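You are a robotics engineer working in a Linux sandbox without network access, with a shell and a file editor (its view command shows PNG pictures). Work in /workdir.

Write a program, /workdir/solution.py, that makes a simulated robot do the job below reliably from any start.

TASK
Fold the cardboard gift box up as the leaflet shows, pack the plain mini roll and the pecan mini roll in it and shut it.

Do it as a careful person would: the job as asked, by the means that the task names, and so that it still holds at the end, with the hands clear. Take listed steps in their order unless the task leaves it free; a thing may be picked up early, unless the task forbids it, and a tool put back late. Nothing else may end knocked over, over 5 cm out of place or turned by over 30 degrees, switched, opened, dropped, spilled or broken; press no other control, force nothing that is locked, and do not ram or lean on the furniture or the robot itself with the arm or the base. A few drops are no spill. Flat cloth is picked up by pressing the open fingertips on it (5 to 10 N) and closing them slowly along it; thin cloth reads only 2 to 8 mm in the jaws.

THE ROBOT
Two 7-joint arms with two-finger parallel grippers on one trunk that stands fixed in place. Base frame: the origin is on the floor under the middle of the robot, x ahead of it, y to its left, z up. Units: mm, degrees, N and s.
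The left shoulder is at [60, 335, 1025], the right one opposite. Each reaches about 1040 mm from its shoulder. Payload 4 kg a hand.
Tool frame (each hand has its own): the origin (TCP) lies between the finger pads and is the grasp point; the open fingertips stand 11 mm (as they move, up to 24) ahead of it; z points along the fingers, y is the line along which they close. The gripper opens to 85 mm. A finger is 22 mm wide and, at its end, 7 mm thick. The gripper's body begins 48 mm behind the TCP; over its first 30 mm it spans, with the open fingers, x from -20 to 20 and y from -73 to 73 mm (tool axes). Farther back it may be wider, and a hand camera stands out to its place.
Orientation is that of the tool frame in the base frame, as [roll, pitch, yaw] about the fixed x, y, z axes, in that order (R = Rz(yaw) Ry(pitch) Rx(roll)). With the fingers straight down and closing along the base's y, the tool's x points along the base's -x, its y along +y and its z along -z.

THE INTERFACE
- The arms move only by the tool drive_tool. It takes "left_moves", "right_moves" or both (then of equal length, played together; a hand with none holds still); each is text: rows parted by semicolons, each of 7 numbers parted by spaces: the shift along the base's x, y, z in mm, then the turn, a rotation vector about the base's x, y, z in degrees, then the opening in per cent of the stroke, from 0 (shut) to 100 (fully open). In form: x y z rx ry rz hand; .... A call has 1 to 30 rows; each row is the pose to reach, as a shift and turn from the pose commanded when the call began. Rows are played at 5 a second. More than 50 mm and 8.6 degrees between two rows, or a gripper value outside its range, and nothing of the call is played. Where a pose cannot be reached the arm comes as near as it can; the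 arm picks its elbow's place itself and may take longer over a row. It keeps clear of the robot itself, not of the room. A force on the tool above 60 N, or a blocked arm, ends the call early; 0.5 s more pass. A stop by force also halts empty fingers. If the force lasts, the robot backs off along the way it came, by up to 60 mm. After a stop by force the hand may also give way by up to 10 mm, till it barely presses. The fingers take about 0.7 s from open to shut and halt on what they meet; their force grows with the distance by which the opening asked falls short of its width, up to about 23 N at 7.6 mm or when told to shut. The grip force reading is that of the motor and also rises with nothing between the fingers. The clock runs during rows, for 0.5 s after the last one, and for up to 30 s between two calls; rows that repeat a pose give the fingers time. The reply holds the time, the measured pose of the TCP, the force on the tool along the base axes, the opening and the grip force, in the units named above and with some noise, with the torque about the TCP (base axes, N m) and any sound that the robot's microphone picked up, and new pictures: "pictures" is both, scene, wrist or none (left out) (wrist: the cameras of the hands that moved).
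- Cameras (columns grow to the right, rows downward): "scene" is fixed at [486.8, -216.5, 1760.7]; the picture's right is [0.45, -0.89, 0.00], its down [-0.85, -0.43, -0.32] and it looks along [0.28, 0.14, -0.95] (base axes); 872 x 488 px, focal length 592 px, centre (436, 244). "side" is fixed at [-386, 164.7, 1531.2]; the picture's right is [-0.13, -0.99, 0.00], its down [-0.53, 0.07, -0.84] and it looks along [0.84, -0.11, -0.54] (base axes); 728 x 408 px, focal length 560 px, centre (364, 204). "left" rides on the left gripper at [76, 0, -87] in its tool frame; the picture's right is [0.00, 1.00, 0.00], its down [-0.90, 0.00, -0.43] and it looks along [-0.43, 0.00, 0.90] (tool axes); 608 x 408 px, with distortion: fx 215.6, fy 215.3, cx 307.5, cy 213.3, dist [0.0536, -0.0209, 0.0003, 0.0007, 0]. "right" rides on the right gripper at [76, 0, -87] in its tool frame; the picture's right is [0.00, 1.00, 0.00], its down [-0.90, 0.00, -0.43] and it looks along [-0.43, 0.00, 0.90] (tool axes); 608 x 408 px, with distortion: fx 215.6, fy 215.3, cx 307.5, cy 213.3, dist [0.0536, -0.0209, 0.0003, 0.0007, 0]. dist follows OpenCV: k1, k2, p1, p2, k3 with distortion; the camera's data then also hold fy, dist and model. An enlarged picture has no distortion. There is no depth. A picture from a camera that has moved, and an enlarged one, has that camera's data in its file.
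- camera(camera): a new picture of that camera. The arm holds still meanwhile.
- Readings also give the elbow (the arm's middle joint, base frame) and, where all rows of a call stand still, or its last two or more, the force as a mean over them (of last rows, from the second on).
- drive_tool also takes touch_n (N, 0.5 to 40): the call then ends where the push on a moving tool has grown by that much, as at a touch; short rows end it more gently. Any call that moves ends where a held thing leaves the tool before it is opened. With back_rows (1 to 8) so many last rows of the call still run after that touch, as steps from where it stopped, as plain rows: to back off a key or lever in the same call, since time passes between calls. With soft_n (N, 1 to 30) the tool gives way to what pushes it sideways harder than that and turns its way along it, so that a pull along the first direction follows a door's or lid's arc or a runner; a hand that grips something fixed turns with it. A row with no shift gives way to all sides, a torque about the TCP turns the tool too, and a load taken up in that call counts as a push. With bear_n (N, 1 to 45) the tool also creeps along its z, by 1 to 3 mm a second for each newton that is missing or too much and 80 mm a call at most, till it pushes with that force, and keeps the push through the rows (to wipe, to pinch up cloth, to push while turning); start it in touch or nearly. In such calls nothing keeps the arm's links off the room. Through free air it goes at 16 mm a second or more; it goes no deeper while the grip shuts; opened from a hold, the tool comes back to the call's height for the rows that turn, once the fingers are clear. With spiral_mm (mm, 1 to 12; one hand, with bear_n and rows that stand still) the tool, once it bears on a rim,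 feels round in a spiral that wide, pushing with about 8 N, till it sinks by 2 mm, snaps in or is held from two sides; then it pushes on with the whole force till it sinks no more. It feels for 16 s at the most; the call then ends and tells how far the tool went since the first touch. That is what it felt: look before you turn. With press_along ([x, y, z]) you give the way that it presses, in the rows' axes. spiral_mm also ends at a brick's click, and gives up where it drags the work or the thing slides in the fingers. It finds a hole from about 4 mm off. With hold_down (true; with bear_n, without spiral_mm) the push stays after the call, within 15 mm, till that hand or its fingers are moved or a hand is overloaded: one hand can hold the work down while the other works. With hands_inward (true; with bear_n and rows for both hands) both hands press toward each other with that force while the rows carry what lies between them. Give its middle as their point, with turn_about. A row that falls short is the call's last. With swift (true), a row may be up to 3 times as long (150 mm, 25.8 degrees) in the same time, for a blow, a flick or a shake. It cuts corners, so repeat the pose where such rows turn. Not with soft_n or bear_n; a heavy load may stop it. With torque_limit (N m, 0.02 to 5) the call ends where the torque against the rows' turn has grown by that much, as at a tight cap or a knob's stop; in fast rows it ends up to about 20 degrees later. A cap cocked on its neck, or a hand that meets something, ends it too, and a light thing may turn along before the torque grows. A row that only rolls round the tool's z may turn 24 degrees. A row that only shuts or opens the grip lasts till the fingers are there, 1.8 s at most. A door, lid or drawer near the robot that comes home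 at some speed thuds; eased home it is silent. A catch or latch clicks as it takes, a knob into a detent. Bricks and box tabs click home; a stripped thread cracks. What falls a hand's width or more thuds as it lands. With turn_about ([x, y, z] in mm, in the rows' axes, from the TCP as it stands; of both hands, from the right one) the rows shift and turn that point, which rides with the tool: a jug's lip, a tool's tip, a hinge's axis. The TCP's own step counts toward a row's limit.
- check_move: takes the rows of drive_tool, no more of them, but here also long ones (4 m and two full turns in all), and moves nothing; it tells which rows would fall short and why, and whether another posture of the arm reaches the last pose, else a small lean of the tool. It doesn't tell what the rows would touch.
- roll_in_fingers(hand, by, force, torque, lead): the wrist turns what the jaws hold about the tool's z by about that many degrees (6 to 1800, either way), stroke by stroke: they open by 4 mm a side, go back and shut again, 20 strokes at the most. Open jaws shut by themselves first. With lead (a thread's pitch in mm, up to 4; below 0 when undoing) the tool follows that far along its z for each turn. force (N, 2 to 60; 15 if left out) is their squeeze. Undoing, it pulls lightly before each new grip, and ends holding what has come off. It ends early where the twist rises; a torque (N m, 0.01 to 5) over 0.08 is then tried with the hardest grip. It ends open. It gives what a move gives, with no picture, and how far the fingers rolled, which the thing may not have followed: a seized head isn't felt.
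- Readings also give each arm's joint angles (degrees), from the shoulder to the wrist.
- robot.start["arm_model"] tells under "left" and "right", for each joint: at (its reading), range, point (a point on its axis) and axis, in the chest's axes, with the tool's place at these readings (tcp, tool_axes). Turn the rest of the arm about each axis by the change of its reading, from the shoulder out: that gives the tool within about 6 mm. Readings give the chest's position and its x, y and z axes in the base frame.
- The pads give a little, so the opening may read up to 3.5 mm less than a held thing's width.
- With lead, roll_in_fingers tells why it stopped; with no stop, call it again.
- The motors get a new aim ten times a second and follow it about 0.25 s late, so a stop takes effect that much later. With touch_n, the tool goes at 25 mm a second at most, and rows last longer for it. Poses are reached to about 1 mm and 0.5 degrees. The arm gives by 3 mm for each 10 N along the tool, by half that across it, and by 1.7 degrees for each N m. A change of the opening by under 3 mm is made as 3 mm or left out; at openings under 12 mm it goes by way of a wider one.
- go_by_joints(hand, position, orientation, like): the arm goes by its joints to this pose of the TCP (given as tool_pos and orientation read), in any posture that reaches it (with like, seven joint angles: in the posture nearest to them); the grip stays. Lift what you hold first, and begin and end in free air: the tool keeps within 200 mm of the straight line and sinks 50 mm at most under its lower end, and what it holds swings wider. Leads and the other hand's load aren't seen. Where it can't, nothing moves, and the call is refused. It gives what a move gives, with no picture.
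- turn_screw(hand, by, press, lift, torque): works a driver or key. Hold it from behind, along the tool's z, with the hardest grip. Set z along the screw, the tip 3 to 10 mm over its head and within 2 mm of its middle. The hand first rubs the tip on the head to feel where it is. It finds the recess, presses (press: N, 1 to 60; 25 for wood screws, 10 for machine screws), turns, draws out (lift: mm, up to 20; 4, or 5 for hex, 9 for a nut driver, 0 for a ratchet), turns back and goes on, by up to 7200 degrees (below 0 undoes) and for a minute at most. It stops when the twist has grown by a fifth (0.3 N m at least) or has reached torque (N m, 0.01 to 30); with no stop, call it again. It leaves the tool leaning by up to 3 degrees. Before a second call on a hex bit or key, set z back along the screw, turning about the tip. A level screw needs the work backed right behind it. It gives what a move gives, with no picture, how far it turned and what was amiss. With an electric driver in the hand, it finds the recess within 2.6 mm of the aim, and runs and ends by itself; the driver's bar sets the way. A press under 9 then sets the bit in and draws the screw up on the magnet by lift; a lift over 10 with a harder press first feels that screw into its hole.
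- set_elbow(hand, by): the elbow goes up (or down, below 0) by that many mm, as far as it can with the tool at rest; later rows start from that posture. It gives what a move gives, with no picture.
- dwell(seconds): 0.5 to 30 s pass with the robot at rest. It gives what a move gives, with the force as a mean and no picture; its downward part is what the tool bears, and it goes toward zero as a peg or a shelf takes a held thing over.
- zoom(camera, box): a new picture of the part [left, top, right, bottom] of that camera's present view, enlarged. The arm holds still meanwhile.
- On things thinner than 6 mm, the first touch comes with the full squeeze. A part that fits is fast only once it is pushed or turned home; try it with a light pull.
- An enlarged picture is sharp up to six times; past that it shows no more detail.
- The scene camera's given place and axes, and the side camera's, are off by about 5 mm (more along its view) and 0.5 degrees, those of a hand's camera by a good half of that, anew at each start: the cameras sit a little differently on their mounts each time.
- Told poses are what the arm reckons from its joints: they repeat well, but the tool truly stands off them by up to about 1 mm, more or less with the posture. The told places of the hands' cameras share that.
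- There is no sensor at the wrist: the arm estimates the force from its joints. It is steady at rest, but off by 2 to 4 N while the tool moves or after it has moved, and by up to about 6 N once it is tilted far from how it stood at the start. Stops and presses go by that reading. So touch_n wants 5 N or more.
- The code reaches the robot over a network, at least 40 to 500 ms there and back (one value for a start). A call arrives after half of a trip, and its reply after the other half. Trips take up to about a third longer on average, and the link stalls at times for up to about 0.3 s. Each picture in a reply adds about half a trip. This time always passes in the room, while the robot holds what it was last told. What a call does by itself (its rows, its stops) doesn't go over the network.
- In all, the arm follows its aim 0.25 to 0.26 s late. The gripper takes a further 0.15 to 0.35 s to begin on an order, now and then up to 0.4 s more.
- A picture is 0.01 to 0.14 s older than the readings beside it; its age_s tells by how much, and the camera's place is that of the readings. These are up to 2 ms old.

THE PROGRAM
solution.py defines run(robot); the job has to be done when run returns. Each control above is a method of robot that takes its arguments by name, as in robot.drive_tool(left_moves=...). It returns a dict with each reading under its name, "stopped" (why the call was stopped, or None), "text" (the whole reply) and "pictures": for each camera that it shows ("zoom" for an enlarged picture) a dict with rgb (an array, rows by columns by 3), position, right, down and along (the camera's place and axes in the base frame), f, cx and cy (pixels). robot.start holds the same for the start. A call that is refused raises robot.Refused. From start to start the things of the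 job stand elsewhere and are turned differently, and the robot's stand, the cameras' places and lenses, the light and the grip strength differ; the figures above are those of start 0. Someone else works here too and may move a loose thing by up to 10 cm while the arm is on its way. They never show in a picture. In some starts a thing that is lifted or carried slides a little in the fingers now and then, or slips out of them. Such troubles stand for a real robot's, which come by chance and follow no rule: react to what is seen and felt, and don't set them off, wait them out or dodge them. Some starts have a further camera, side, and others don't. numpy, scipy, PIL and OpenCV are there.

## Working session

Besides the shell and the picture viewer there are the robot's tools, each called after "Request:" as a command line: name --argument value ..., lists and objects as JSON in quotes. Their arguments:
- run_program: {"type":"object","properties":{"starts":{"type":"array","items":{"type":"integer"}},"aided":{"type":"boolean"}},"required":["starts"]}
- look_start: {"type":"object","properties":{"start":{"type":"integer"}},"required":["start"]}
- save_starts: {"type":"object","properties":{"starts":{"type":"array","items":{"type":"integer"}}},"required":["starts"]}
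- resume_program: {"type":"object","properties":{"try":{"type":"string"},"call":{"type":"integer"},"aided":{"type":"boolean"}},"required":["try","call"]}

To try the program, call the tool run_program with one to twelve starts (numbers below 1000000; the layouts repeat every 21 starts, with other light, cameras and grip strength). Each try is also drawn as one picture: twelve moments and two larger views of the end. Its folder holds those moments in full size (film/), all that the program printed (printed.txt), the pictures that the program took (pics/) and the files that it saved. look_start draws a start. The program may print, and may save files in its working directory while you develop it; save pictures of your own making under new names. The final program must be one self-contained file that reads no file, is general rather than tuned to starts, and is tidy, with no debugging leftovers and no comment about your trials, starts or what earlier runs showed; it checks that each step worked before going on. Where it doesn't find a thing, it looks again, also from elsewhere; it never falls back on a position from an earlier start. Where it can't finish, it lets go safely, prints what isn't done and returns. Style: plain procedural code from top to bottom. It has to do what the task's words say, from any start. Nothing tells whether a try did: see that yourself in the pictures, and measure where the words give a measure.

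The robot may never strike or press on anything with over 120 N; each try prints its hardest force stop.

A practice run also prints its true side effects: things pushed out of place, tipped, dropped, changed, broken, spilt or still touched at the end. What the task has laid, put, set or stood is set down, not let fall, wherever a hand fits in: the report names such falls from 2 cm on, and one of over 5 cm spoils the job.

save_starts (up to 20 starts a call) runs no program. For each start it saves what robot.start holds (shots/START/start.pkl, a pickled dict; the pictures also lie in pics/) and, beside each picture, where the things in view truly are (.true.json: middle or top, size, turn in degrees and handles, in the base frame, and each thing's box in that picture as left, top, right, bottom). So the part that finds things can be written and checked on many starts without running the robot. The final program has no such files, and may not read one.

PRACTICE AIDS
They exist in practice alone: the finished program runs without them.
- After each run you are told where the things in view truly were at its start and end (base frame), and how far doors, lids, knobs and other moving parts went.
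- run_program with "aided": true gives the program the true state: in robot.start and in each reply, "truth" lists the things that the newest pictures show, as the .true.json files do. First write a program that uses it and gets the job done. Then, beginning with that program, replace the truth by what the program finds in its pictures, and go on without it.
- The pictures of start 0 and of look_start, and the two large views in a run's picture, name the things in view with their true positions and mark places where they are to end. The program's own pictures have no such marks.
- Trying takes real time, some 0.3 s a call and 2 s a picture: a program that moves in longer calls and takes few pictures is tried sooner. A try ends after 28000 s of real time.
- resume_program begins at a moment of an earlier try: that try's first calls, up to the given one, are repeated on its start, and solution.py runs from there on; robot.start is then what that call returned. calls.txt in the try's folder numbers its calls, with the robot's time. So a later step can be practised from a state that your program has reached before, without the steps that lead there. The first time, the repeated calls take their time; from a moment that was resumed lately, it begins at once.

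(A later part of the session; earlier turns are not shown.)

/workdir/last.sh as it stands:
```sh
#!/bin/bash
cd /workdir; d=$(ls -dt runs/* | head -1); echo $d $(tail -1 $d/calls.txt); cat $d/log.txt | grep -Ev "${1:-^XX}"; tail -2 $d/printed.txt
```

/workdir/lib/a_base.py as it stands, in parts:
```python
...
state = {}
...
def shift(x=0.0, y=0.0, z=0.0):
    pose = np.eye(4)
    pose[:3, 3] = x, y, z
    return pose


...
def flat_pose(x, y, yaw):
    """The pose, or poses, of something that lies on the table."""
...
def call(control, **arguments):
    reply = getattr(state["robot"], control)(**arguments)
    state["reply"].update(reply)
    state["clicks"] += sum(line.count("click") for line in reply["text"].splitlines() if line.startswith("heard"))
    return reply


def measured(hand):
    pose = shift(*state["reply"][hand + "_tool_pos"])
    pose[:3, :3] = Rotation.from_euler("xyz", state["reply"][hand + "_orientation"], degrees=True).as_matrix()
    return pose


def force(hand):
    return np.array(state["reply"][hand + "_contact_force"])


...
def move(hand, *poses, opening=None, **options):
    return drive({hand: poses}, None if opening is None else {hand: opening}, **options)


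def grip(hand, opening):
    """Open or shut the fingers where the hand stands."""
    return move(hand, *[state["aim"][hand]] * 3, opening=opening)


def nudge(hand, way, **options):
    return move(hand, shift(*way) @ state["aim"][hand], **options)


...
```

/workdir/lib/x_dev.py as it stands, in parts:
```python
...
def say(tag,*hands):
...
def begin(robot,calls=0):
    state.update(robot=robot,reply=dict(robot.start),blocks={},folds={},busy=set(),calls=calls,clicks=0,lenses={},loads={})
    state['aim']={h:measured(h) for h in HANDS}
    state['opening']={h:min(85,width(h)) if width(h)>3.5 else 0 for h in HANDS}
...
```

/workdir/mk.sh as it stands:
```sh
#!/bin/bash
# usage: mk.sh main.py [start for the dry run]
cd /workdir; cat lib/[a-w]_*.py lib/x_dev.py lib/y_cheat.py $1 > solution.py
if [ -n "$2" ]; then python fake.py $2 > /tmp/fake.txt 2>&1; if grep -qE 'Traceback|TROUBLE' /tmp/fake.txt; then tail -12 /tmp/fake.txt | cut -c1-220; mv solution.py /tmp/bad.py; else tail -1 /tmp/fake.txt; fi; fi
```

```bash
cd /workdir; for d in $(ls -dt runs/* | head -3); do echo $d; grep -E "^==|TROUBLE|STOP|^seen|grip|lifted|carried|heard|MEET" $d/log.txt | cut -c1-170; done
```

```text
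runs/083_start12
== 0 raise_side left #45
seen #73 | box[0. 0. 2.] y0 t0
== 1 raise_side right #73
seen #103 | box[0. 0. 1.] y0 t0
== 2 fold_ear left front #103
seen #129 | box[-0. -0.  2.] y0 t0
== 3 fold_ear right front #129
seen #156 | box[-0. -0.  2.] y0 t0
== 4 fold_ear left back #156
seen #185 | box[-0. -0.  2.] y0 t0
== 5 fold_ear right back #185
seen #214 | box[ 0. -0.  2.] y0 t0
== 6 start_strip front wall #214
seen #232 | box[-0. -0.  2.] y0 t0
seen #250 | box[ 0. -0.  2.] y0 t0
== 7 crease_end front wall 20 20 #250
seen #264 | box[0. 0. 2.] y0 t0
seen #290 | box[-0. -0.  2.] y0 t0
== 8 lock_front #290
    STOP stopped in row 7 (right hand): the held thing left the tool; the commanded pose is now the measured 
    heard: click, click
seen #333 | box[-0.  0.  2.] y0 t0
== 9 start_strip back wall #333
seen #347 | box[-0. -0.  1.] y0 t0
== 10 fold_wing left #347
seen #364 | box[-0. -0.  1.] y0 t0 LS=90
seen #403 | box[-0. -0.  1.] y0 t0 BW=43
== 11 fold_wing right #403
seen #419 | box[0. 0. 1.] y0 t0
TROUBLE a move ended early: out of reach
runs/083_start3
== 0 raise_side left #42
seen #71 | box[ 0. -0.  2.] y0 t0
== 1 raise_side right #71
seen #100 | box[-0. -0.  1.] y0 t0
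== 2 fold_ear left front #100
seen #125 | box[-0. -0.  2.] y0 t0
== 3 fold_ear right front #125
seen #150 | box[0. 0. 2.] y0 t0
== 4 fold_ear left back #150
seen #166 | box[0. 0. 2.] y0 t0
seen #188 | box[0. 0. 2.] y0 t0
== 5 fold_ear right back #188
seen #213 | box[-0.  0.  2.] y0 t0
== 6 start_strip front wall #213
seen #227 | box[-0.  0.  1.] y0 t0
== 7 crease_end front wall 20 20 #227
seen #253 | box[-0. -0.  2.] y0 t0 BW=0
== 8 lock_front #253
seen #268 | box[1. 0. 2.] y0 t0
seen #322 | box[ 0. -0.  2.] y0 t0 RS=87 RFE=88 IW=71 WT=34 FW=41 LFE=85 LS=85
== 9 start_strip back wall #322
seen #337 | box[ 0. -0.  2.] y0 t0 LFE=87
seen #350 | box[0. 0. 3.] y0 t1 IW=52 WT=30 FW=37
== 10 fold_wing left #350
seen #366 | box[ 0. -0.  2.] y0 t0 LID=0
TROUBLE the fingers missed the lid
runs/083_start11
== 0 raise_side left #31
seen #58 | box[ 0. -0.  2.] y0 t0
== 1 raise_side right #58
seen #75 | box[-0.  0.  2.] y0 t0
seen #101 | box[0. 0. 1.] y0 t0
== 2 fold_ear left front #101
seen #127 | box[0. 0. 2.] y0 t0
== 3 fold_ear right front #127
TROUBLE the fingers missed the ear
```

```bash
cd /workdir; sed -n '/== 0/,/== 2/p' runs/083_start11/log.txt | cut -c1-200; echo; sed -n '/== 0/,/== 2/p' runs/083_start12/log.txt | cut -c1-200
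```

```text
== 0 raise_side left #31
PLAN 0.5 [0.  0.  0.5] right [ 401. -216.] 151 
stroke #42 | r[-104.    0.   24.] e[0.1 0.3 0.1] F[ 1.9 -0.6 -1.3] w70.3 | box[-0.  0.  1.] y0 t0
bear #44 | r[-83.   2.  50.] e[0. 0. 0.] F[-7.8  0.3  1.8] w72.8 | box[0. 1. 1.] y0 t0 LS=42
stroke #45 | r[-69.   1.  60.] e[-5.9  0.9  3.6] F[-9.7  6.3  8.1] w73.6 | box[1. 0. 1.] y0 t0 LS=62
stroke #46 | r[-35.  -2.  52.] e[ 7.2 -2.5 -4.8] F[-1.  -0.4  0.8] w71.1 | box[1. 0. 1.] y0 t0 LS=115
stroke #47 | r[-46.   1.  50.] e[-3.7  0.7  6.6] F[-3.5  2.5 13.2] w15.7 | box[1. 0. 1.] y0 t0 LS=142 LBE=-13 LFE=-13
stroke #49 | r[-79.   1.  81.] e[ 0.4  0.8 -0.7] F[ 1.4 -0.4 -1.2] w14.8 | box[1. 0. 1.] y0 t0 LS=86
seen #58 | box[ 0. -0.  2.] y0 t0
== 1 raise_side right #58
PLAN 4.4 [3.  0.2 0.6] left [475.  25.] 165 slide
seen #75 | box[-0.  0.  2.] y0 t0
PLAN 0.8 [0.  0.2 0.6] left [474.  24.] 165 
stroke #86 | l[105.  -0.  24.] e[ 0.7 -0.   0.3] F[ 0.2 -0.9  1.7] w70.0 | box[-0.  0.  1.] y0 t0
bear #88 | l[82. -2. 46.] e[0. 0. 0.] F[ 9.9 -4.7  2.1] w72.5 | box[-5. -1.  1.] y0 t0 RS=35
stroke #89 | l[62.  2. 58.] e[-1.2  2.2  1.6] F[ 2.  -0.7 -0.8] w70.0 | box[-0.  0.  1.] y0 t0 RS=12
stroke #90 | l[42. -0. 57.] e[-0.3 -0.2 -0.1] F[ 0.7 -1.1 -1. ] w70.0 | box[-0.  0.  1.] y0 t0
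stroke #91 | l[42. -0. 42.] e[-0.2 -0.  -0.4] F[-0.3 -0.7  1.9] w14.8 | box[-0.  0.  1.] y0 t0
stroke #93 | l[79.  0. 81.] e[-0.2  0.3 -0.3] F[ 0.  -2.4  0.3] w14.8 | box[-0. -1.  1.] y0 t0 LFE=-12
seen #101 | box[0. 0. 1.] y0 t0
== 2 fold_ear left front #101

== 0 raise_side left #45
PLAN 0.8 [0.  0.  0.8] right [559.  88.] 93 
stroke #56 | r[-105.    0.   24.] e[-0.4  0.   0.6] F[ 0.4 -1.2  1.4] w70.4 | box[-0. -0.  1.] y0 t0
bear #58 | r[-87.  -1.  47.] e[0. 0. 0.] F[-7.9  1.2  3.4] w71.6 | box[-0. -0.  1.] y0 t0 LS=37
stroke #59 | r[-65.   0.  64.] e[-1.9  0.   7.5] F[-9.   2.7 11.4] w72.5 | box[-0.  0.  1.] y0 t0 LS=70
stroke #60 | r[-39.   2.  50.] e[ 3.3  1.5 -7.3] F[-3.5  1.5  1.6] w70.7 | box[-0.  0.  1.] y0 t0 LS=110
stroke #61 | r[-45.  -1.  50.] e[-2.1 -0.6  7.6] F[-9.7  5.8 14. ] w16.7 | box[-0. -1.  1.] y0 t0 LS=143 LBE=-15 LFE=-15
stroke #63 | r[-76.   0.  82.] e[ 3.   0.2 -0.2] F[-0.3 -0.1  2. ] w15.5 | box[-0. -1.  1.] y0 t0 LS=86 LBE=-13 LFE=-13
seen #73 | box[0. 0. 2.] y0 t0
== 1 raise_side right #73
PLAN 2.2 [0.  0.  2.2] left [560.  88.] 93 
stroke #87 | l[105.  -0.  24.] e[ 0.9 -0.5  0.1] F[0.9 0.3 0.9] w70.4 | box[ 1. -1.  1.] y0 t0
bear #89 | l[84. -0. 47.] e[0. 0. 0.] F[11.1  0.1  0.4] w71.6 | box[-4. -2.  1.] y1 t0 RS=37
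stroke #90 | l[67.  1. 62.] e[3.3 0.9 6.1] F[11.6  4.5  9.5] w72.5 | box[-1.  1.  1.] y1 t0 RS=66
stroke #91 | l[38. -1. 52.] e[-4.3 -1.  -5.7] F[ 3.2  0.2 -0.4] w70.7 | box[-1.  1.  1.] y1 t0 RS=111
stroke #92 | l[45. -1. 50.] e[ 2.4 -0.7  6.9] F[ 9.5  2.1 13. ] w16.4 | box[-1.  1.  1.] y1 t0 RS=143 RFE=-14 RBE=-14
stroke #94 | l[78.  0. 82.] e[-1.5  0.1 -0. ] F[-0.6 -0.8 -1.7] w15.2 | box[-1.  1.  1.] y1 t0 RS=86 RFE=-13 RBE=-13
seen #103 | box[0. 0. 1.] y0 t0
== 2 fold_ear left front #103
```

```bash
cd /workdir; sed -n '/== 6/,$p' runs/083_start3/log.txt | cut -c1-230; echo; sed -n '/== 7/,$p' runs/083_start12/log.txt | cut -c1-230
```

```text
== 6 start_strip front wall #213
PLAN 0.0 [0. 0.] left [550. 125.] 165 
stroke #217 | l[-48.  58.  46.] e[ 0.2 -0.3 -0.2] F[-1.1 -0.1  1.9] w34.5 | box[-0.  0.  2.] y0 t0
stroke #219 | l[-48. -21. 123.] e[-0.  -0.8  1.8] F[-1.3  0.9  3.4] w3.2 | box[  0. -23.  50.] y1 t49 LBE=91 FW=46 WT=3 IW=1
stroke #221 | l[-48.  57.  47.] e[ 0.4 -0.5  0.5] F[-0.7  0.7  0.9] w34.0 | box[2. 2. 1.] y0 t0 LBE=88 FW=24 WT=1
seen #227 | box[-0.  0.  1.] y0 t0
== 7 crease_end front wall 20 20 #227
PLAN 0.2 [0.2 0.  0. ] left [548. 124.] 166 
stroke #239 | l[-25. -41. 109.] e[0.1 0.2 0.8] F[ 0.  -2.8 -0.7] w42.1 | box[-0. -1.  3.] y0 t1 BW=2 IW=5 WT=6 FW=85 LFE=89 RFE=89
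stroke #240 | l[-25. -61.  98.] e[ 0.3  0.4 -0.7] F[ 0.2 -0.9  0.2] w15.2 | box[-0. -1.  1.] y0 t0 IW=3 WT=4 FW=84
stroke #242 | l[ -25. -100.   61.] e[-0.1 -0.6  2.2] F[2.  0.8 5.9] w2.8 | box[-1. -1.  1.] y0 t0 IW=77 WT=12 FW=21 LFE=88 RFE=87
stroke #244 | l[ -25. -101.   82.] e[-0.1  0.8  0.4] F[ 0.2 -0.1  1.1] w48.3 | box[-1. -1.  1.] y0 t0 IW=43 WT=1 FW=45
seen #253 | box[-0. -0.  2.] y0 t0 BW=0
== 8 lock_front #253
PLAN 6.3 [2.3 0.  1.1 2.8] left [575. 125.] 135 slide
seen #268 | box[1. 0. 2.] y0 t0
PLAN 4.0 [0.  0.  1.1 2.8] left [574. 126.] 135 
stroke #281 | l[ 40. -66.  97.] e[-0.1 -0.5 -1.3] F[-0.3 -1.6  1.3] w48.3 | box[-0.  0.  1.] y0 t0 IW=56 WT=4 RFE=89 FW=88 LFE=89
stroke #282 | l[ 40. -49.  69.] e[-0.3  0.3 -0.2] F[-0.4 -2.4  5.3] w49.2 | box[-0.  0.  1.] y0 t0 WT=11 IW=94 FW=90
stroke #283 | l[ 39. -49.  46.] e[-0.8  0.5  0.7] F[-1.6 -0.1  6.7] w29.7 | box[-0.  0.  1.] y0 t0 IW=128 WT=15
stroke #284 | l[ 39. -59.  38.] e[-1.  -2.1  1.4] F[-2.2 -2.6  6.6] w9.2 | box[ 1. -1.  1.] y0 t0 IW=122 WT=57 LS=88
stroke #285 | l[ 39. -59.  38.] e[-1.  -1.3  3.2] F[-1.1 -0.6 10.4] w9.2 | box[ 1. -1.  1.] y0 t0 IW=120 WT=59
press #297 | r[-64. -59.  75.] e[-0.7 -5.6 16.9] F[ 0.1  0.4 14.2] w0.0 | l[ 39. -56.  38.] e[-0.6 -0.7  4. ] F[-1.4 -1.4 -1.2] w13.6 | box[ 0. -0.  1.] y0 t0 IW=116 WT=57
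shut #299 | r[-64. -59.  73.] e[-0.8 -5.9 19.4] F[ 0.4  0.8 17. ] w0.0 | l[ 39. -57.  38.] e[-0.5 -1.3  4.1] F[-2.1 -1.   0.5] w9.2 | box[-1.  2.  2.] y0 t0 IW=120 WT=59 RS=88
loose #300 | r[-64. -59.  73.] e[-0.8 -6.  19.4] F[ 0.4  0.5 16.9] w0.0 | l[ 40. -56.  38.] e[-0.5 -0.6  4.2] F[-0.9  0.8  0.7] w13.6 | box[-1.  2.  2.] y0 t0 IW=118 WT=56
shut #302 | r[-64. -60.  70.] e[-1.2 -6.6 20. ] F[ 1.7 -2.3 16.8] w0.0 | l[ 40. -56.  39.] e[-0.5 -0.3  4.3] F[2.1 1.  1.6] w9.2 | box[1. 3. 2.] y0 t0 IW=120 WT=59
loose #303 | r[-64. -60.  70.] e[-1.1 -6.6 19.9] F[ 1.7 -2.4 16.4] w0.0 | l[ 39. -56.  39.] e[-1.  -0.2  4.7] F[0.3 0.8 2.3] w13.1 | box[0. 4. 1.] y0 t0 IW=118
shut #305 | r[-64. -60.  70.] e[-1.2 -6.9 23.7] F[ 1.4 -0.9 21.3] w0.0 | l[ 39. -56.  39.] e[-1.1 -0.2  4.4] F[0.7 1.4 1.9] w9.2 | box[1. 3. 2.] y0 t0 IW=119 WT=60
loose #306 | r[-64. -60.  70.] e[-1.2 -6.8 23.7] F[ 1.6 -0.8 20.9] w0.0 | l[ 39. -55.  39.] e[-1.4  0.4  4.6] F[1.5 1.2 0.6] w13.1 | box[0. 4. 1.] y0 t0 IW=116
shut #308 | r[-65. -60.  69.] e[-1.5 -7.1 27.3] F[ 1.6  1.3 26.7] w0.0 | l[ 39. -55.  39.] e[-1.4  0.5  4.5] F[-0.6 -0.6  2.2] w9.2 | box[0. 4. 2.] y0 t0 IW=119
loose #309 | r[-65. -61.  69.] e[-1.5 -7.6 27.3] F[ 1.6  0.1 26.6] w0.0 | l[ 39. -55.  39.] e[-1.2  0.9  4.6] F[-0.4  0.7 -0.5] w13.1 | box[0. 4. 2.] y0 t0 IW=116
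shut #311 | r[-65. -63.  67.] e[ -1.6 -10.   28.8] F[-0.4 -4.6 27.1] w0.0 | l[ 39. -55.  39.] e[-1.5  0.5  4.5] F[-1.6 -1.  -0.8] w9.2 | box[0. 4. 1.] y0 t0 IW=120
loose #312 | r[-65. -63.  67.] e[ -1.6 -10.1  28.6] F[ 0.2 -4.5 26.2] w0.0 | l[ 39. -55.  39.] e[-1.4  0.1  4.9] F[-1.4  1.4  0.1] w13.1 | box[0. 4. 1.] y0 t0 WT=58
seen #322 | box[ 0. -0.  2.] y0 t0 RS=87 RFE=88 IW=71 WT=34 FW=41 LFE=85 LS=85
== 9 start_strip back wall #322
PLAN 2.7 [2.6 0. ] left [550. 150.] 180 slide
seen #337 | box[ 0. -0.  2.] y0 t0 LFE=87
PLAN 0.0 [0. 0.] left [549. 151.] 180 
stroke #341 | l[ -1. -57.  46.] e[-1.   0.5  0.1] F[-1.3  0.8  2.3] w34.5 | box[-2. 25. 35.] y1 t33 IW=77 FW=39
stroke #343 | l[ -0.  21. 121.] e[-0.5  0.8  0. ] F[-3.1  1.5 -1.3] w3.7 | box[-1. 78. 42.] y0 t11 IW=33 WT=37 FW=60 BW=2 LID=2
stroke #345 | l[ -1. -57.  46.] e[-0.6  1.  -0.7] F[-1.7  1.1  1.9] w34.0 | box[-1. 53.  3.] y0 t2 IW=48 WT=31 FW=30 BW=-0
seen #350 | box[0. 0. 3.] y0 t1 IW=52 WT=30 FW=37
== 10 fold_wing left #350
PLAN 11.1 [5.  0.2 0.8 4.7] left [700.  75.] 15 slide
seen #366 | box[ 0. -0.  2.] y0 t0 LID=0
PLAN 7.1 [1.4 0.1 0.8 4.8] left [699.  77.] 16 
stroke #379 | l[ -0.  44. 211.] e[-0.4  0.7 -0.3] F[0.5 0.7 0.4] w43.7 | box[ 2. -2.  1.] y0 t0
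stroke #380 | l[ -0.  62. 169.] e[-0.2  0.3  0.1] F[-0.5 -2.1  0.8] w14.7 | box[ 2. -2.  1.] y0 t0
TROUBLE the fingers missed the lid

== 7 crease_end front wall 20 20 #250
PLAN 2.3 [2.2 0.  0. ] right [575.  50.] 30 slide
seen #264 | box[0. 0. 2.] y0 t0
PLAN 0.0 [0. 0. 0.] right [576.  49.] 30 
stroke #275 | r[-25. -42. 108.] e[ 0.4 -0.4 -0.3] F[ 0.9 -2.3  0. ] w41.9 | box[0. 0. 2.] y0 t0 BW=1 IW=5 WT=6 LFE=89 FW=85 RFE=89
stroke #276 | r[-24. -61.  98.] e[ 0.8  0.4 -0.1] F[-1.  -1.8  1.1] w14.9 | box[0. 0. 1.] y0 t0 IW=3 WT=4 FW=84
stroke #278 | r[ -23. -100.   61.] e[ 1.7 -0.4  1.6] F[ 1.7 -0.9  5.4] w2.8 | box[ 1. -1.  1.] y0 t0 IW=77 WT=12 FW=21 LFE=88 RFE=87
stroke #280 | r[ -24. -101.   80.] e[ 0.9  0.5 -1. ] F[0.1 0.4 0.1] w48.4 | box[ 1. -1.  1.] y0 t0 IW=44 WT=2 FW=45
seen #290 | box[-0. -0.  2.] y0 t0
== 8 lock_front #290
PLAN 4.4 [0.  0.1 0.  4.3] right [576.  48.] 30 
stroke #301 | r[ 40. -66. 100.] e[ 0.5 -0.2  1.1] F[ 1.2 -2.6  2.2] w48.4 | box[ 0. -1.  1.] y0 t0 IW=56 WT=4 RFE=89 FW=86 LFE=89
stroke #302 | r[ 41. -50.  70.] e[ 0.6 -0.6  1.1] F[ 0.1 -2.2  3.9] w48.7 | box[ 0. -1.  1.] y0 t0 WT=11 IW=92 FW=90
    STOP stopped in row 7 (right hand): the held thing left the tool; the commanded pose is now the measured 
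stroke #304 | r[ 41. -50.  49.] e[ 0.2 -0.3  0.2] F[ 1.1 -1.7  0.3] w28.8 | box[ 0. -1.  1.] y0 t0 IW=130
stroke #305 | r[ 42. -59.  42.] e[ 2.  -2.3  5.7] F[-0.6 -3.5  7.6] w9.3 | box[ 0. -1.  1.] y0 t0 WT=56 IW=123
stroke #306 | r[ 42. -59.  42.] e[ 2.  -1.5  7.4] F[ 0.3 -3.3  9.5] w9.3 | box[ 0. -1.  1.] y0 t0 WT=59 IW=120 RS=88
press #318 | l[-62. -56.  78.] e[ 0.7 -2.4 16.8] F[-3.9  5.  24.9] w0.0 | r[ 42. -59.  42.] e[ 2.5 -3.5  7.4] F[ 4.  -4.   1.9] w13.9 | box[-0. -0.  5.] y0 t4 WT=70 IW=104 LS=88 BW=-1
shut #320 | l[-62. -53.  77.] e[ 0.8 -0.2 20.6] F[-4.2  8.4 32.1] w0.0 | r[ 42. -59.  42.] e[ 2.6 -3.2  7.7] F[ 2.8 -4.7  0.6] w9.6 | box[-0. -0.  3.] y1 t1 IW=110
    heard: click, click
loose #321 | l[-62. -58.  76.] e[ 0.8 -4.3 19.7] F[-1.4  4.5 26.5] w0.0 | r[ 42. -60.  42.] e[ 2.3 -4.8  7.5] F[ 2.2 -3.3 -1.8] w13.6 | box[-1. -1.  7.] y1 t5 WT=82 IW=97
seen #333 | box[-0.  0.  2.] y0 t0
== 9 start_strip back wall #333
PLAN 0.0 [0. 0.] left [578.  44.] 31 
stroke #337 | l[ -1. -58.  47.] e[-0.8 -0.3  0.7] F[-0.1  1.   2. ] w34.4 | box[-0.  0.  2.] y0 t0
stroke #339 | l[ -1.  21. 123.] e[-1.1  0.3  1.8] F[ 1.  -0.4  1.3] w9.6 | box[ 0. 24. 50.] y0 t49 IW=99 BW=45 LID=3
stroke #341 | l[ -1. -58.  46.] e[-0.6  0.1  0.2] F[-0.6 -2.1 -0.1] w34.4 | box[ 1. -0.  1.] y0 t0 WT=79 BW=19 LID=-0
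seen #347 | box[-0. -0.  1.] y0 t0
== 10 fold_wing left #347
PLAN 8.8 [2.5 0.4 0.1 5.8] left [625. -75.] 15 slide
seen #364 | box[-0. -0.  1.] y0 t0 LS=90
PLAN 6.2 [0.  0.4 0.1 5.8] left [625. -76.] 15 
stroke #378 | l[ -0.  43. 210.] e[-0.3 -0.3 -0.6] F[ 0.3  1.7 -0.6] w41.9 | box[-0. -0.  1.] y0 t0 FL=2 LBE=89 BW=82 LID=10 RBE=89
stroke #379 | l[  0.  61. 168.] e[ 0.1 -0.3 -0.1] F[-0.5  1.1 -2.1] w15.2 | box[-0. -0.  1.] y0 t0 FL=1 LID=7 BW=83
mid #388 | r[-123.   39.  137.] e[-1.5  2.3  0.2] F[-4.3  2.7  0.1] w0.0 | l[  0.  59. 168.] e[ 0.5 -2.3  1.5] F[ 2.  -3.1  1.9] w3.1 | box[ 3. -9.  1.] y1 t0 LW=48
peak #390 | r[-72.  43. 136.] e[-1.1 -3.4 -1. ] F[-3.9 -5.1 -0.3] w0.0 | l[  3.  63. 167.] e[3.3 1.5 0.8] F[2.1 1.2 0.7] w2.8 | box[  4. -10.   2.] y0 t0 LW=161 LID=12 BW=78
stroke #397 | l[  0. 155. 140.] e[ 0.1 -0.1 -0. ] F[-1.6 -0.7  0.8] w44.0 | box[ 1. -4.  1.] y0 t0 LID=1 LW=94 BW=49 LBE=88 RBE=87
seen #403 | box[-0. -0.  1.] y0 t0 BW=43
== 11 fold_wing right #403
PLAN 5.3 [3.2 0.  0.  2. ] left [450.  25.] -60 slide
seen #419 | box[0. 0. 1.] y0 t0
PLAN 2.0 [0. 0. 0. 2.] left [452.  24.] -60 
stroke #431 | l[  0.  43. 211.] e[ 0.2 -0.1  0.1] F[ 0.2  1.6 -0.7] w42.5 | box[-0. -0.  2.] y0 t0 RS=90 IW=86 WT=94 RBE=89 BW=85 LID=6 LBE=89
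stroke #432 | l[ -0.  62. 168.] e[-0.   0.3 -0.2] F[-0.2 -0.3  1.3] w14.9 | box[-0. -0.  1.] y0 t0 BW=84
mid #440 | r[124.  39. 138.] e[2.5 2.1 0.9] F[ 0.4  5.2 -0.1] w0.0 | l[  2.  59. 169.] e[ 1.7 -2.4  2.4] F[-0.9 -2.9  4.7] w3.1 | box[-1. -8.  1.] y-2 t0 FL=-0 RW=48 BW=85
peak #442 | r[ 74.  45. 137.] e[ 2.4 -1.6 -0.1] F[ 1.4 -2.  -1.8] w0.0 | l[ -1.  64. 168.] e[-1.1  2.   1.7] F[-2.5  1.   2.7] w3.1 | box[-1. -9.  1.] y0 t0 RW=165 LID=12 BW=78
stroke #446 | l[  1. 156. 140.] e[0.7 0.7 0.4] F[-1.5 -1.4 -0.9] w44.0 | box[-0. -3.  1.] y0 t0 LID=1 RW=97 BW=49 RBE=87 LBE=88
    left hand out of reach, approached as far as the arm can: row 2 (row 2: joint 6 at its end (1 is at the shoulder); short by 21.0 mm and 0.0 degrees)
TROUBLE a move ended early: out of reach
```

```bash
cd /workdir; cat > src/e41.py <<'EOF'
TRAY={'left side':87,'right side':87,'left front ear':88,'right front ear':88,'left back ear':87,'right back ear':87}
def run(robot):
    begin(robot,285); state['box']=flat_pose(574,126,135); h='left'; state['opening'][h]=0
    state['aim']['right']=measured('right')
    say('start',h,'right'); f=force(h)
    for k in range(9):
        nudge(h,-3*Z,step=1.5); say('down',h)
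        if force(h)[2]>50 or state['clicks']>=2: break
    call('dwell',seconds=2); say('wait',h)
    state['aim'][h]=measured(h); grip(h,0); say('unload',h); grip(h,14); say('loose',h); grip(h,30); say('open',h)
EOF
./mk.sh src/e41.py; sed -n '280,287p' runs/083_start3/calls.txt
```

```text
280 602.0 s drive_tool
281 605.2 s drive_tool
282 607.0 s drive_tool
283 609.8 s drive_tool
284 612.8 s drive_tool
285 615.0 s drive_tool
286 616.3 s drive_tool
287 619.3 s drive_tool
```

Request:
resume_program --try "083_start3" --call 285 --aided true

```text
start 3: the program ran to its end; ended at 636 s after 13 calls; force stops 0; side effects: gift box is still touched; picture: runs/084_start3/film.png
truly, at the start (base frame, mm): cardboard gift box middle [614.0, 179.0, 741.0], turned -163.0 degrees; plain mini roll middle [870.0, -194.0, 767.0], turned 163.0 degrees; cardboard gift box inside top [614.0, 178.0, 743.0], turned -163.0 degrees; pecan mini roll middle [718.0, -146.0, 767.0], turned 163.0 degrees; cardboard gift box right front ear middle [485.0, 232.0, 741.0], turned to -0.0 degrees (shut 90.0, open 0.0); cardboard gift box right side middle [510.0, 148.0, 741.0], turned to 0.0 degrees (shut 90.0, open 0.0); cardboard gift box front wall middle [589.0, 262.0, 741.0], turned to -0.0 degrees (shut 90.0, open 0.0); cardboard gift box wall top middle [581.0, 289.0, 741.0], turned to -0.0 degrees (shut 90.0, open 0.0); cardboard gift box inner wall middle [573.0, 315.0, 741.0], turned to -0.0 degrees (shut 90.0, open 0.0); cardboard gift box right back ear middle [534.0, 66.0, 741.0], turned to 0.0 degrees (shut 90.0, open 0.0); cardboard gift box back wall middle [638.0, 96.0, 741.0], turned to -0.0 degrees (shut 90.0, open 0.0); cardboard gift box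 left front ear middle [693.0, 294.0, 741.0], turned to -0.0 degrees (shut 90.0, open 0.0); cardboard gift box left side middle [718.0, 210.0, 741.0], turned to 0.0 degrees (shut 90.0, open 0.0); cardboard gift box right lid wing middle [569.0, -12.0, 741.0], turned to 0.0 degrees (shut 90.0, open 0.0); cardboard gift box lid flap middle [683.0, -54.0, 741.0], turned to 0.0 degrees (shut 90.0, open 0.0); cardboard gift box lid middle [661.0, 19.0, 741.0], turned to -0.0 degrees (shut 90.0, open 0.0)
truly, at the end (base frame, mm): cardboard gift box middle [577.0, 128.0, 741.0], turned 135.0 degrees; plain mini roll middle [870.0, -194.0, 767.0], turned 163.0 degrees; cardboard gift box inside top [576.0, 126.0, 743.0], turned 135.0 degrees; pecan mini roll middle [718.0, -146.0, 767.0], turned 163.0 degrees; cardboard gift box right front ear middle [579.0, 208.0, 767.0], turned to 89.6 degrees (shut 90.0, open 0.0); cardboard gift box inner wall middle [616.0, 166.0, 769.0], turned to 107.9 degrees (shut 90.0, open 0.0); cardboard gift box front wall middle [621.0, 171.0, 766.0], turned to 89.8 degrees (shut 90.0, open 0.0); cardboard gift box wall top middle [618.0, 169.0, 792.0], turned to 70.8 degrees (shut 90.0, open 0.0); cardboard gift box back wall middle [516.0, 67.0, 741.0], turned to 0.2 degrees (shut 90.0, open 0.0); cardboard gift box left back ear middle [576.0, 45.0, 767.0], turned to 87.3 degrees (shut 90.0, open 0.0); cardboard gift box right back ear middle [495.0, 126.0, 767.0], turned to 87.5 degrees (shut 90.0, open 0.0); cardboard gift box right side middle [517.0, 187.0, 766.0], turned to 88.5 degrees (shut 90.0, open 0.0); cardboard gift box left front ear middle [658.0, 130.0, 767.0], turned to 89.6 degrees (shut 90.0, open 0.0); cardboard gift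 box left side middle [637.0, 68.0, 766.0], turned to 88.5 degrees (shut 90.0, open 0.0); cardboard gift box lid middle [459.0, 9.0, 742.0], turned to -0.1 degrees (shut 90.0, open 0.0); cardboard gift box left lid wing middle [526.0, -62.0, 742.0], turned to 0.1 degrees (shut 90.0, open 0.0)
truly, parts that move: cardboard gift box right front ear turns from 90 (shut) to 0 (open) degrees: -0 at the start, -31.7 to 150 on the way, 89.6 at the end; cardboard gift box right side turns from 90 (shut) to 0 (open) degrees: 0 at the start, 0 to 147.7 on the way, 88.5 at the end; cardboard gift box front wall turns from 90 (shut) to 0 (open) degrees: -0 at the start, -0.1 to 90.6 on the way, 89.8 at the end; cardboard gift box wall top turns from 90 (shut) to 0 (open) degrees: -0 at the start, -0.5 to 74.5 on the way, 70.8 at the end; cardboard gift box inner wall turns from 90 (shut) to 0 (open) degrees: -0 at the start, -0.7 to 127.9 on the way, 107.9 at the end; cardboard gift box right back ear turns from 90 (shut) to 0 (open) degrees: 0 at the start, -31.6 to 150.4 on the way, 87.5 at the end; cardboard gift box back wall turns from 90 (shut) to 0 (open) degrees: -0 at the start, -0.8 to 1.7 on the way, 0.2 at the end; cardboard gift box left front ear turns from 90 (shut) to 0 (open) degrees: -0 at the start, -26 to 150.1 on the way, 89.6 at the end
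```

```bash
cd /workdir; ./last.sh
```

```text
runs/084_start3 298 635.7 s drive_tool
start #285 | l[ 39. -61.  38.] e[0. 0. 0.] F[-1.1 -0.6 10.4] w9.2 | r[-2. 46. 28.] e[0. 0. 0.] F[ 2.   6.4 20.7] w0.0 | box[ 0. -3.  1.] y0 t0 RFE=90 IW=120 FW=90 WT=59 LBE=87 RBE=88 RS=88 LS=88 LFE=90
down #286 | l[ 39. -61.  38.] e[0. 0. 3.] F[ 0.6  0.1 15.4] w9.2 | box[ 0. -3.  1.] y0 t0
down #287 | l[ 39. -61.  38.] e[0.  0.  5.9] F[ 2.1  1.1 20.9] w9.2 | box[ 0. -3.  1.] y0 t0
down #288 | l[ 39. -61.  38.] e[ 0.  -0.1  8.9] F[ 3.7  1.9 26.1] w9.2 | box[ 0. -3.  1.] y0 t0
down #289 | l[ 39. -61.  38.] e[-0.1 -0.2 11.8] F[ 5.5  3.1 31.1] w9.2 | box[-1. -4.  1.] y0 t0 IW=119 WT=60
down #290 | l[ 39. -61.  38.] e[-0.1 -0.2 14.7] F[ 7.4  3.8 36.7] w9.2 | box[-1. -4.  1.] y0 t0
down #291 | l[ 38. -61.  36.] e[-0.6 -0.3 16.2] F[ 7.3  2.9 38.3] w9.2 | box[-1. -4.  1.] y0 t0 IW=118 WT=62
down #292 | l[ 38. -62.  34.] e[-1.2 -0.6 17. ] F[ 6.4  3.6 38.9] w9.2 | box[-1. -4.  1.] y0 t0
down #293 | l[ 37. -62.  31.] e[-1.8 -0.5 17.4] F[ 5.6  1.9 38.4] w9.2 | box[-1. -4.  1.] y0 t0 IW=116 WT=64
down #294 | l[ 37. -62.  30.] e[-2.1 -0.8 18.7] F[ 6.8  2.5 41.8] w9.2 | box[-1. -4.  1.] y0 t0 IW=114 WT=66
wait #295 | l[ 37. -62.  29.] e[-2.2 -0.8 18.1] F[ 6.   1.8 40.4] w9.2 | box[-1. -4.  1.] y0 t0 IW=108 WT=72
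unload #296 | l[ 37. -62.  29.] e[-0.1 -0.1 -0.3] F[ 5.7  1.8 39.9] w9.2 | box[-1. -4.  1.] y0 t0 IW=106 WT=74
loose #297 | l[ 37. -62.  29.] e[ 0.1  0.2 -0.1] F[-2.  -0.3  0.8] w14.0 | box[-1. -4.  1.] y0 t0 IW=107 WT=71
open #298 | l[ 36. -62.  29.] e[-0.5  0.1 -0.3] F[-1.7 -0.   1.3] w29.9 | box[-1. -4.  1.] y0 t0
```

```bash
cd /workdir; cat > src/e41.py <<'EOF'
def run(robot):
    begin(robot,285); state['box']=flat_pose(574,126,135); h='left'; state['opening'][h]=0
    state['aim']['right']=measured('right'); g=measured(h)
    def at(z): return shift(z=z+24.3+740-g[2,3])@g
    say('start',h,'right'); f=force(h)
    for z in (26,26,26):
        move(h,measured(h),opening=13); move(h,at(z)); say('up',h); grip(h,0); say('shut',h)
        for zz in (z-16,z-24,z-32,-13):
            move(h,at(zz),step=0.8,may_stop=True); say('down',h)
        call('dwell',seconds=3); say('wait',h)
        if state['clicks']>=2: break
    grip(h,30); say('open',h)
EOF
./mk.sh src/e41.py
```

```text
(no output)
```

Request:
resume_program --try "083_start3" --call 285 --aided true

```text
start 3: the program ran to its end; ended at 684 s after 25 calls; force stops 0; side effects: gift box is still touched; picture: runs/085_start3/film.png
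truly, at the start (base frame, mm): cardboard gift box middle [614.0, 179.0, 741.0], turned -163.0 degrees; plain mini roll middle [870.0, -194.0, 767.0], turned 163.0 degrees; cardboard gift box inside top [614.0, 178.0, 743.0], turned -163.0 degrees; pecan mini roll middle [718.0, -146.0, 767.0], turned 163.0 degrees; cardboard gift box right front ear middle [485.0, 232.0, 741.0], turned to -0.0 degrees (shut 90.0, open 0.0); cardboard gift box right side middle [510.0, 148.0, 741.0], turned to 0.0 degrees (shut 90.0, open 0.0); cardboard gift box front wall middle [589.0, 262.0, 741.0], turned to -0.0 degrees (shut 90.0, open 0.0); cardboard gift box wall top middle [581.0, 289.0, 741.0], turned to -0.0 degrees (shut 90.0, open 0.0); cardboard gift box inner wall middle [573.0, 315.0, 741.0], turned to -0.0 degrees (shut 90.0, open 0.0); cardboard gift box right back ear middle [534.0, 66.0, 741.0], turned to 0.0 degrees (shut 90.0, open 0.0); cardboard gift box back wall middle [638.0, 96.0, 741.0], turned to -0.0 degrees (shut 90.0, open 0.0); cardboard gift box left front ear middle [693.0, 294.0, 741.0], turned to -0.0 degrees (shut 90.0, open 0.0); cardboard gift box left side middle [718.0, 210.0, 741.0], turned to 0.0 degrees (shut 90.0, open 0.0); cardboard gift box right lid wing middle [569.0, -12.0, 741.0], turned to 0.0 degrees (shut 90.0, open 0.0); cardboard gift box lid flap middle [683.0, -54.0, 741.0], turned to 0.0 degrees (shut 90.0, open 0.0); cardboard gift box lid middle [661.0, 19.0, 741.0], turned to -0.0 degrees (shut 90.0, open 0.0)
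truly, at the end (base frame, mm): cardboard gift box middle [579.0, 128.0, 741.0], turned 135.0 degrees; plain mini roll middle [870.0, -194.0, 767.0], turned 163.0 degrees; cardboard gift box inside top [578.0, 127.0, 743.0], turned 135.0 degrees; pecan mini roll middle [718.0, -146.0, 767.0], turned 163.0 degrees; cardboard gift box right front ear middle [581.0, 209.0, 767.0], turned to 89.6 degrees (shut 90.0, open 0.0); cardboard gift box inner wall middle [618.0, 167.0, 768.0], turned to 100.0 degrees (shut 90.0, open 0.0); cardboard gift box front wall middle [622.0, 172.0, 766.0], turned to 89.5 degrees (shut 90.0, open 0.0); cardboard gift box wall top middle [620.0, 170.0, 791.0], turned to 79.0 degrees (shut 90.0, open 0.0); cardboard gift box back wall middle [518.0, 67.0, 742.0], turned to 0.6 degrees (shut 90.0, open 0.0); cardboard gift box left back ear middle [578.0, 46.0, 766.0], turned to 87.2 degrees (shut 90.0, open 0.0); cardboard gift box right back ear middle [497.0, 126.0, 766.0], turned to 87.3 degrees (shut 90.0, open 0.0); cardboard gift box right side middle [519.0, 188.0, 766.0], turned to 88.8 degrees (shut 90.0, open 0.0); cardboard gift box left side middle [639.0, 69.0, 766.0], turned to 88.8 degrees (shut 90.0, open 0.0); cardboard gift box lid middle [461.0, 9.0, 742.0], turned to -0.4 degrees (shut 90.0, open 0.0); cardboard gift box left lid wing middle [528.0, -61.0, 742.0], turned to 0.1 degrees (shut 90.0, open 0.0); cardboard gift box right lid wing middle [390.0, 76.0, 742.0], turned to 0.1 degrees (shut 90.0, open 0.0)
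truly, parts that move: cardboard gift box right front ear turns from 90 (shut) to 0 (open) degrees: -0 at the start, -0 to 90 on the way, 89.6 at the end; cardboard gift box right side turns from 90 (shut) to 0 (open) degrees: 0 at the start, 0 to 88.8 on the way, 88.8 at the end; cardboard gift box front wall turns from 90 (shut) to 0 (open) degrees: -0 at the start, -0 to 90.6 on the way, 89.5 at the end; cardboard gift box wall top turns from 90 (shut) to 0 (open) degrees: -0 at the start, -0 to 80.5 on the way, 79 at the end; cardboard gift box inner wall turns from 90 (shut) to 0 (open) degrees: -0 at the start, -0 to 121.6 on the way, 100 at the end; cardboard gift box right back ear turns from 90 (shut) to 0 (open) degrees: 0 at the start, 0 to 87.5 on the way, 87.3 at the end; cardboard gift box back wall turns from 90 (shut) to 0 (open) degrees: -0 at the start, -0 to 0.9 on the way, 0.6 at the end; cardboard gift box left front ear turns from 90 (shut) to 0 (open) degrees: -0 at the start, -0 to 90 on the way, 89.6 at the end
```

```bash
cd /workdir; ./last.sh
```

```text
runs/085_start3 310 684.0 s drive_tool
start #285 | l[ 39. -61.  38.] e[0. 0. 0.] F[-1.1 -0.6 10.4] w9.2 | r[-2. 46. 28.] e[0. 0. 0.] F[ 2.   6.4 20.7] w0.0 | box[ 0. -3.  1.] y0 t0 RFE=90 IW=120 FW=90 WT=59 LBE=87 RBE=88 RS=88 LS=88 LFE=90
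up #287 | l[ 40. -60.  45.] e[ 1.3  1.4 -5.6] F[-2.2  2.8 -2.9] w13.6 | box[-1. -4.  1.] y0 t0 WT=52
shut #288 | l[ 40. -62.  45.] e[ 1.4 -0.6 -5.2] F[-1.6 -1.6 -0.7] w9.2 | box[-1. -4.  1.] y0 t0 WT=58
down #289 | l[ 40. -62.  45.] e[ 1.5 -0.6 10.6] F[ 7.1  3.  25.6] w9.2 | box[-1. -4.  1.] y0 t0 WT=60
down #290 | l[ 39. -62.  42.] e[ 0.1 -1.1 15.5] F[10.   4.  34.8] w9.2 | box[-1. -4.  1.] y0 t0 WT=61 IW=118
down #291 | l[ 37. -62.  36.] e[-1.8 -1.1 17.2] F[ 7.3  2.5 36.9] w9.2 | box[-1. -4.  1.] y0 t0 IW=117 WT=63
down #292 | l[ 36. -62.  30.] e[-3.1 -1.3 18.3] F[ 5.9  2.8 37.9] w9.2 | box[-1. -4.  1.] y0 t0 IW=115 WT=65
wait #293 | l[ 35. -62.  29.] e[-3.4 -1.3 17.4] F[ 5.4  2.5 36.7] w9.2 | box[-1. -4.  1.] y0 t0 IW=110 WT=71
up #295 | l[ 40. -60.  44.] e[ 1.3  0.9 -6. ] F[-2.6 -1.3 -3.6] w14.0 | box[-1. -4.  1.] y0 t0 WT=57 IW=114
shut #296 | l[ 40. -62.  46.] e[ 1.6 -1.1 -4.8] F[-1.1 -2.5 -1. ] w9.2 | box[ 0. -4.  1.] y0 t0 WT=59 IW=120
down #297 | l[ 40. -62.  45.] e[ 1.4 -1.3 11. ] F[ 8.5  2.4 26.6] w9.2 | box[-1. -5.  1.] y0 t0 WT=61 IW=119
down #298 | l[ 40. -63.  44.] e[ 0.9 -1.5 17.9] F[11.9  4.  37.6] w9.2 | box[-1. -4.  1.] y0 t0 WT=62 IW=117
down #299 | l[ 38. -63.  38.] e[-0.8 -1.7 19.7] F[ 8.3  3.1 40.8] w9.2 | box[-1. -4.  1.] y0 t0 IW=113 WT=67
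down #300 | l[ 36. -63.  31.] e[-2.5 -2.  20. ] F[ 6.6  4.  41.5] w9.2 | box[-1. -4.  1.] y0 t0 IW=107 WT=73
wait #301 | l[ 36. -63.  31.] e[-2.9 -2.1 19.3] F[ 5.7  3.6 39.8] w9.2 | box[-1. -4.  1.] y0 t0 IW=102 WT=79
    heard: click, click
up #303 | l[ 40. -61.  45.] e[ 1.4 -0.1 -5. ] F[-1.6 -2.1 -2.7] w13.6 | box[-1. -4.  1.] y0 t0
shut #304 | l[ 41. -63.  46.] e[ 1.7 -1.6 -4.5] F[ 2.9 -3.5 -0.1] w9.7 | box[-1. -4.  1.] y0 t0
down #305 | l[ 41. -63.  46.] e[ 1.8 -1.5 11.3] F[ 9.8  1.8 25.3] w9.7 | box[-1. -4.  1.] y0 t0
down #306 | l[ 40. -63.  45.] e[ 1.5 -1.6 19.1] F[13.5  4.7 41. ] w9.7 | box[-1. -4.  1.] y0 t0
down #307 | l[ 39. -63.  42.] e[ 0.1 -1.8 23.7] F[13.7  5.9 47.1] w9.7 | box[-1. -4.  1.] y0 t0
down #308 | l[ 37. -63.  35.] e[-1.9 -1.9 24.1] F[11.7  5.2 48.2] w9.2 | box[-2. -5.  1.] y0 t0
wait #309 | l[ 36. -63.  35.] e[-2.3 -2.1 23.6] F[10.3  4.4 46.8] w9.2 | box[-2. -5.  1.] y0 t0 IW=100 WT=80
open #310 | l[ 37. -63.  35.] e[-2.2 -1.9 24. ] F[0.2 1.2 0.6] w29.9 | box[-2. -5.  1.] y0 t0 WT=79
```

```bash
cd /workdir; for d in runs/083*; do echo $d; ls -l --time-style=full-iso $d | awk '{print $7,$9}' | sort | sed -n '2p;$p'; ls $d/*.pkl | wc -l; du -sh $d; done; df -h . | tail -1
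```

```text
runs/083_start11
00:00:00.000000000 calls.txt
17:49:40.193448988 film
30
28M	runs/083_start11
runs/083_start12
00:00:00.000000000 calls.txt
18:04:49.381487336 film
70
61M	runs/083_start12
runs/083_start3
00:00:00.000000000 calls.txt
18:01:01.313477717 film
66
53M	runs/083_start3
/dev/vda        252G  2.2G   79G   3% /
```

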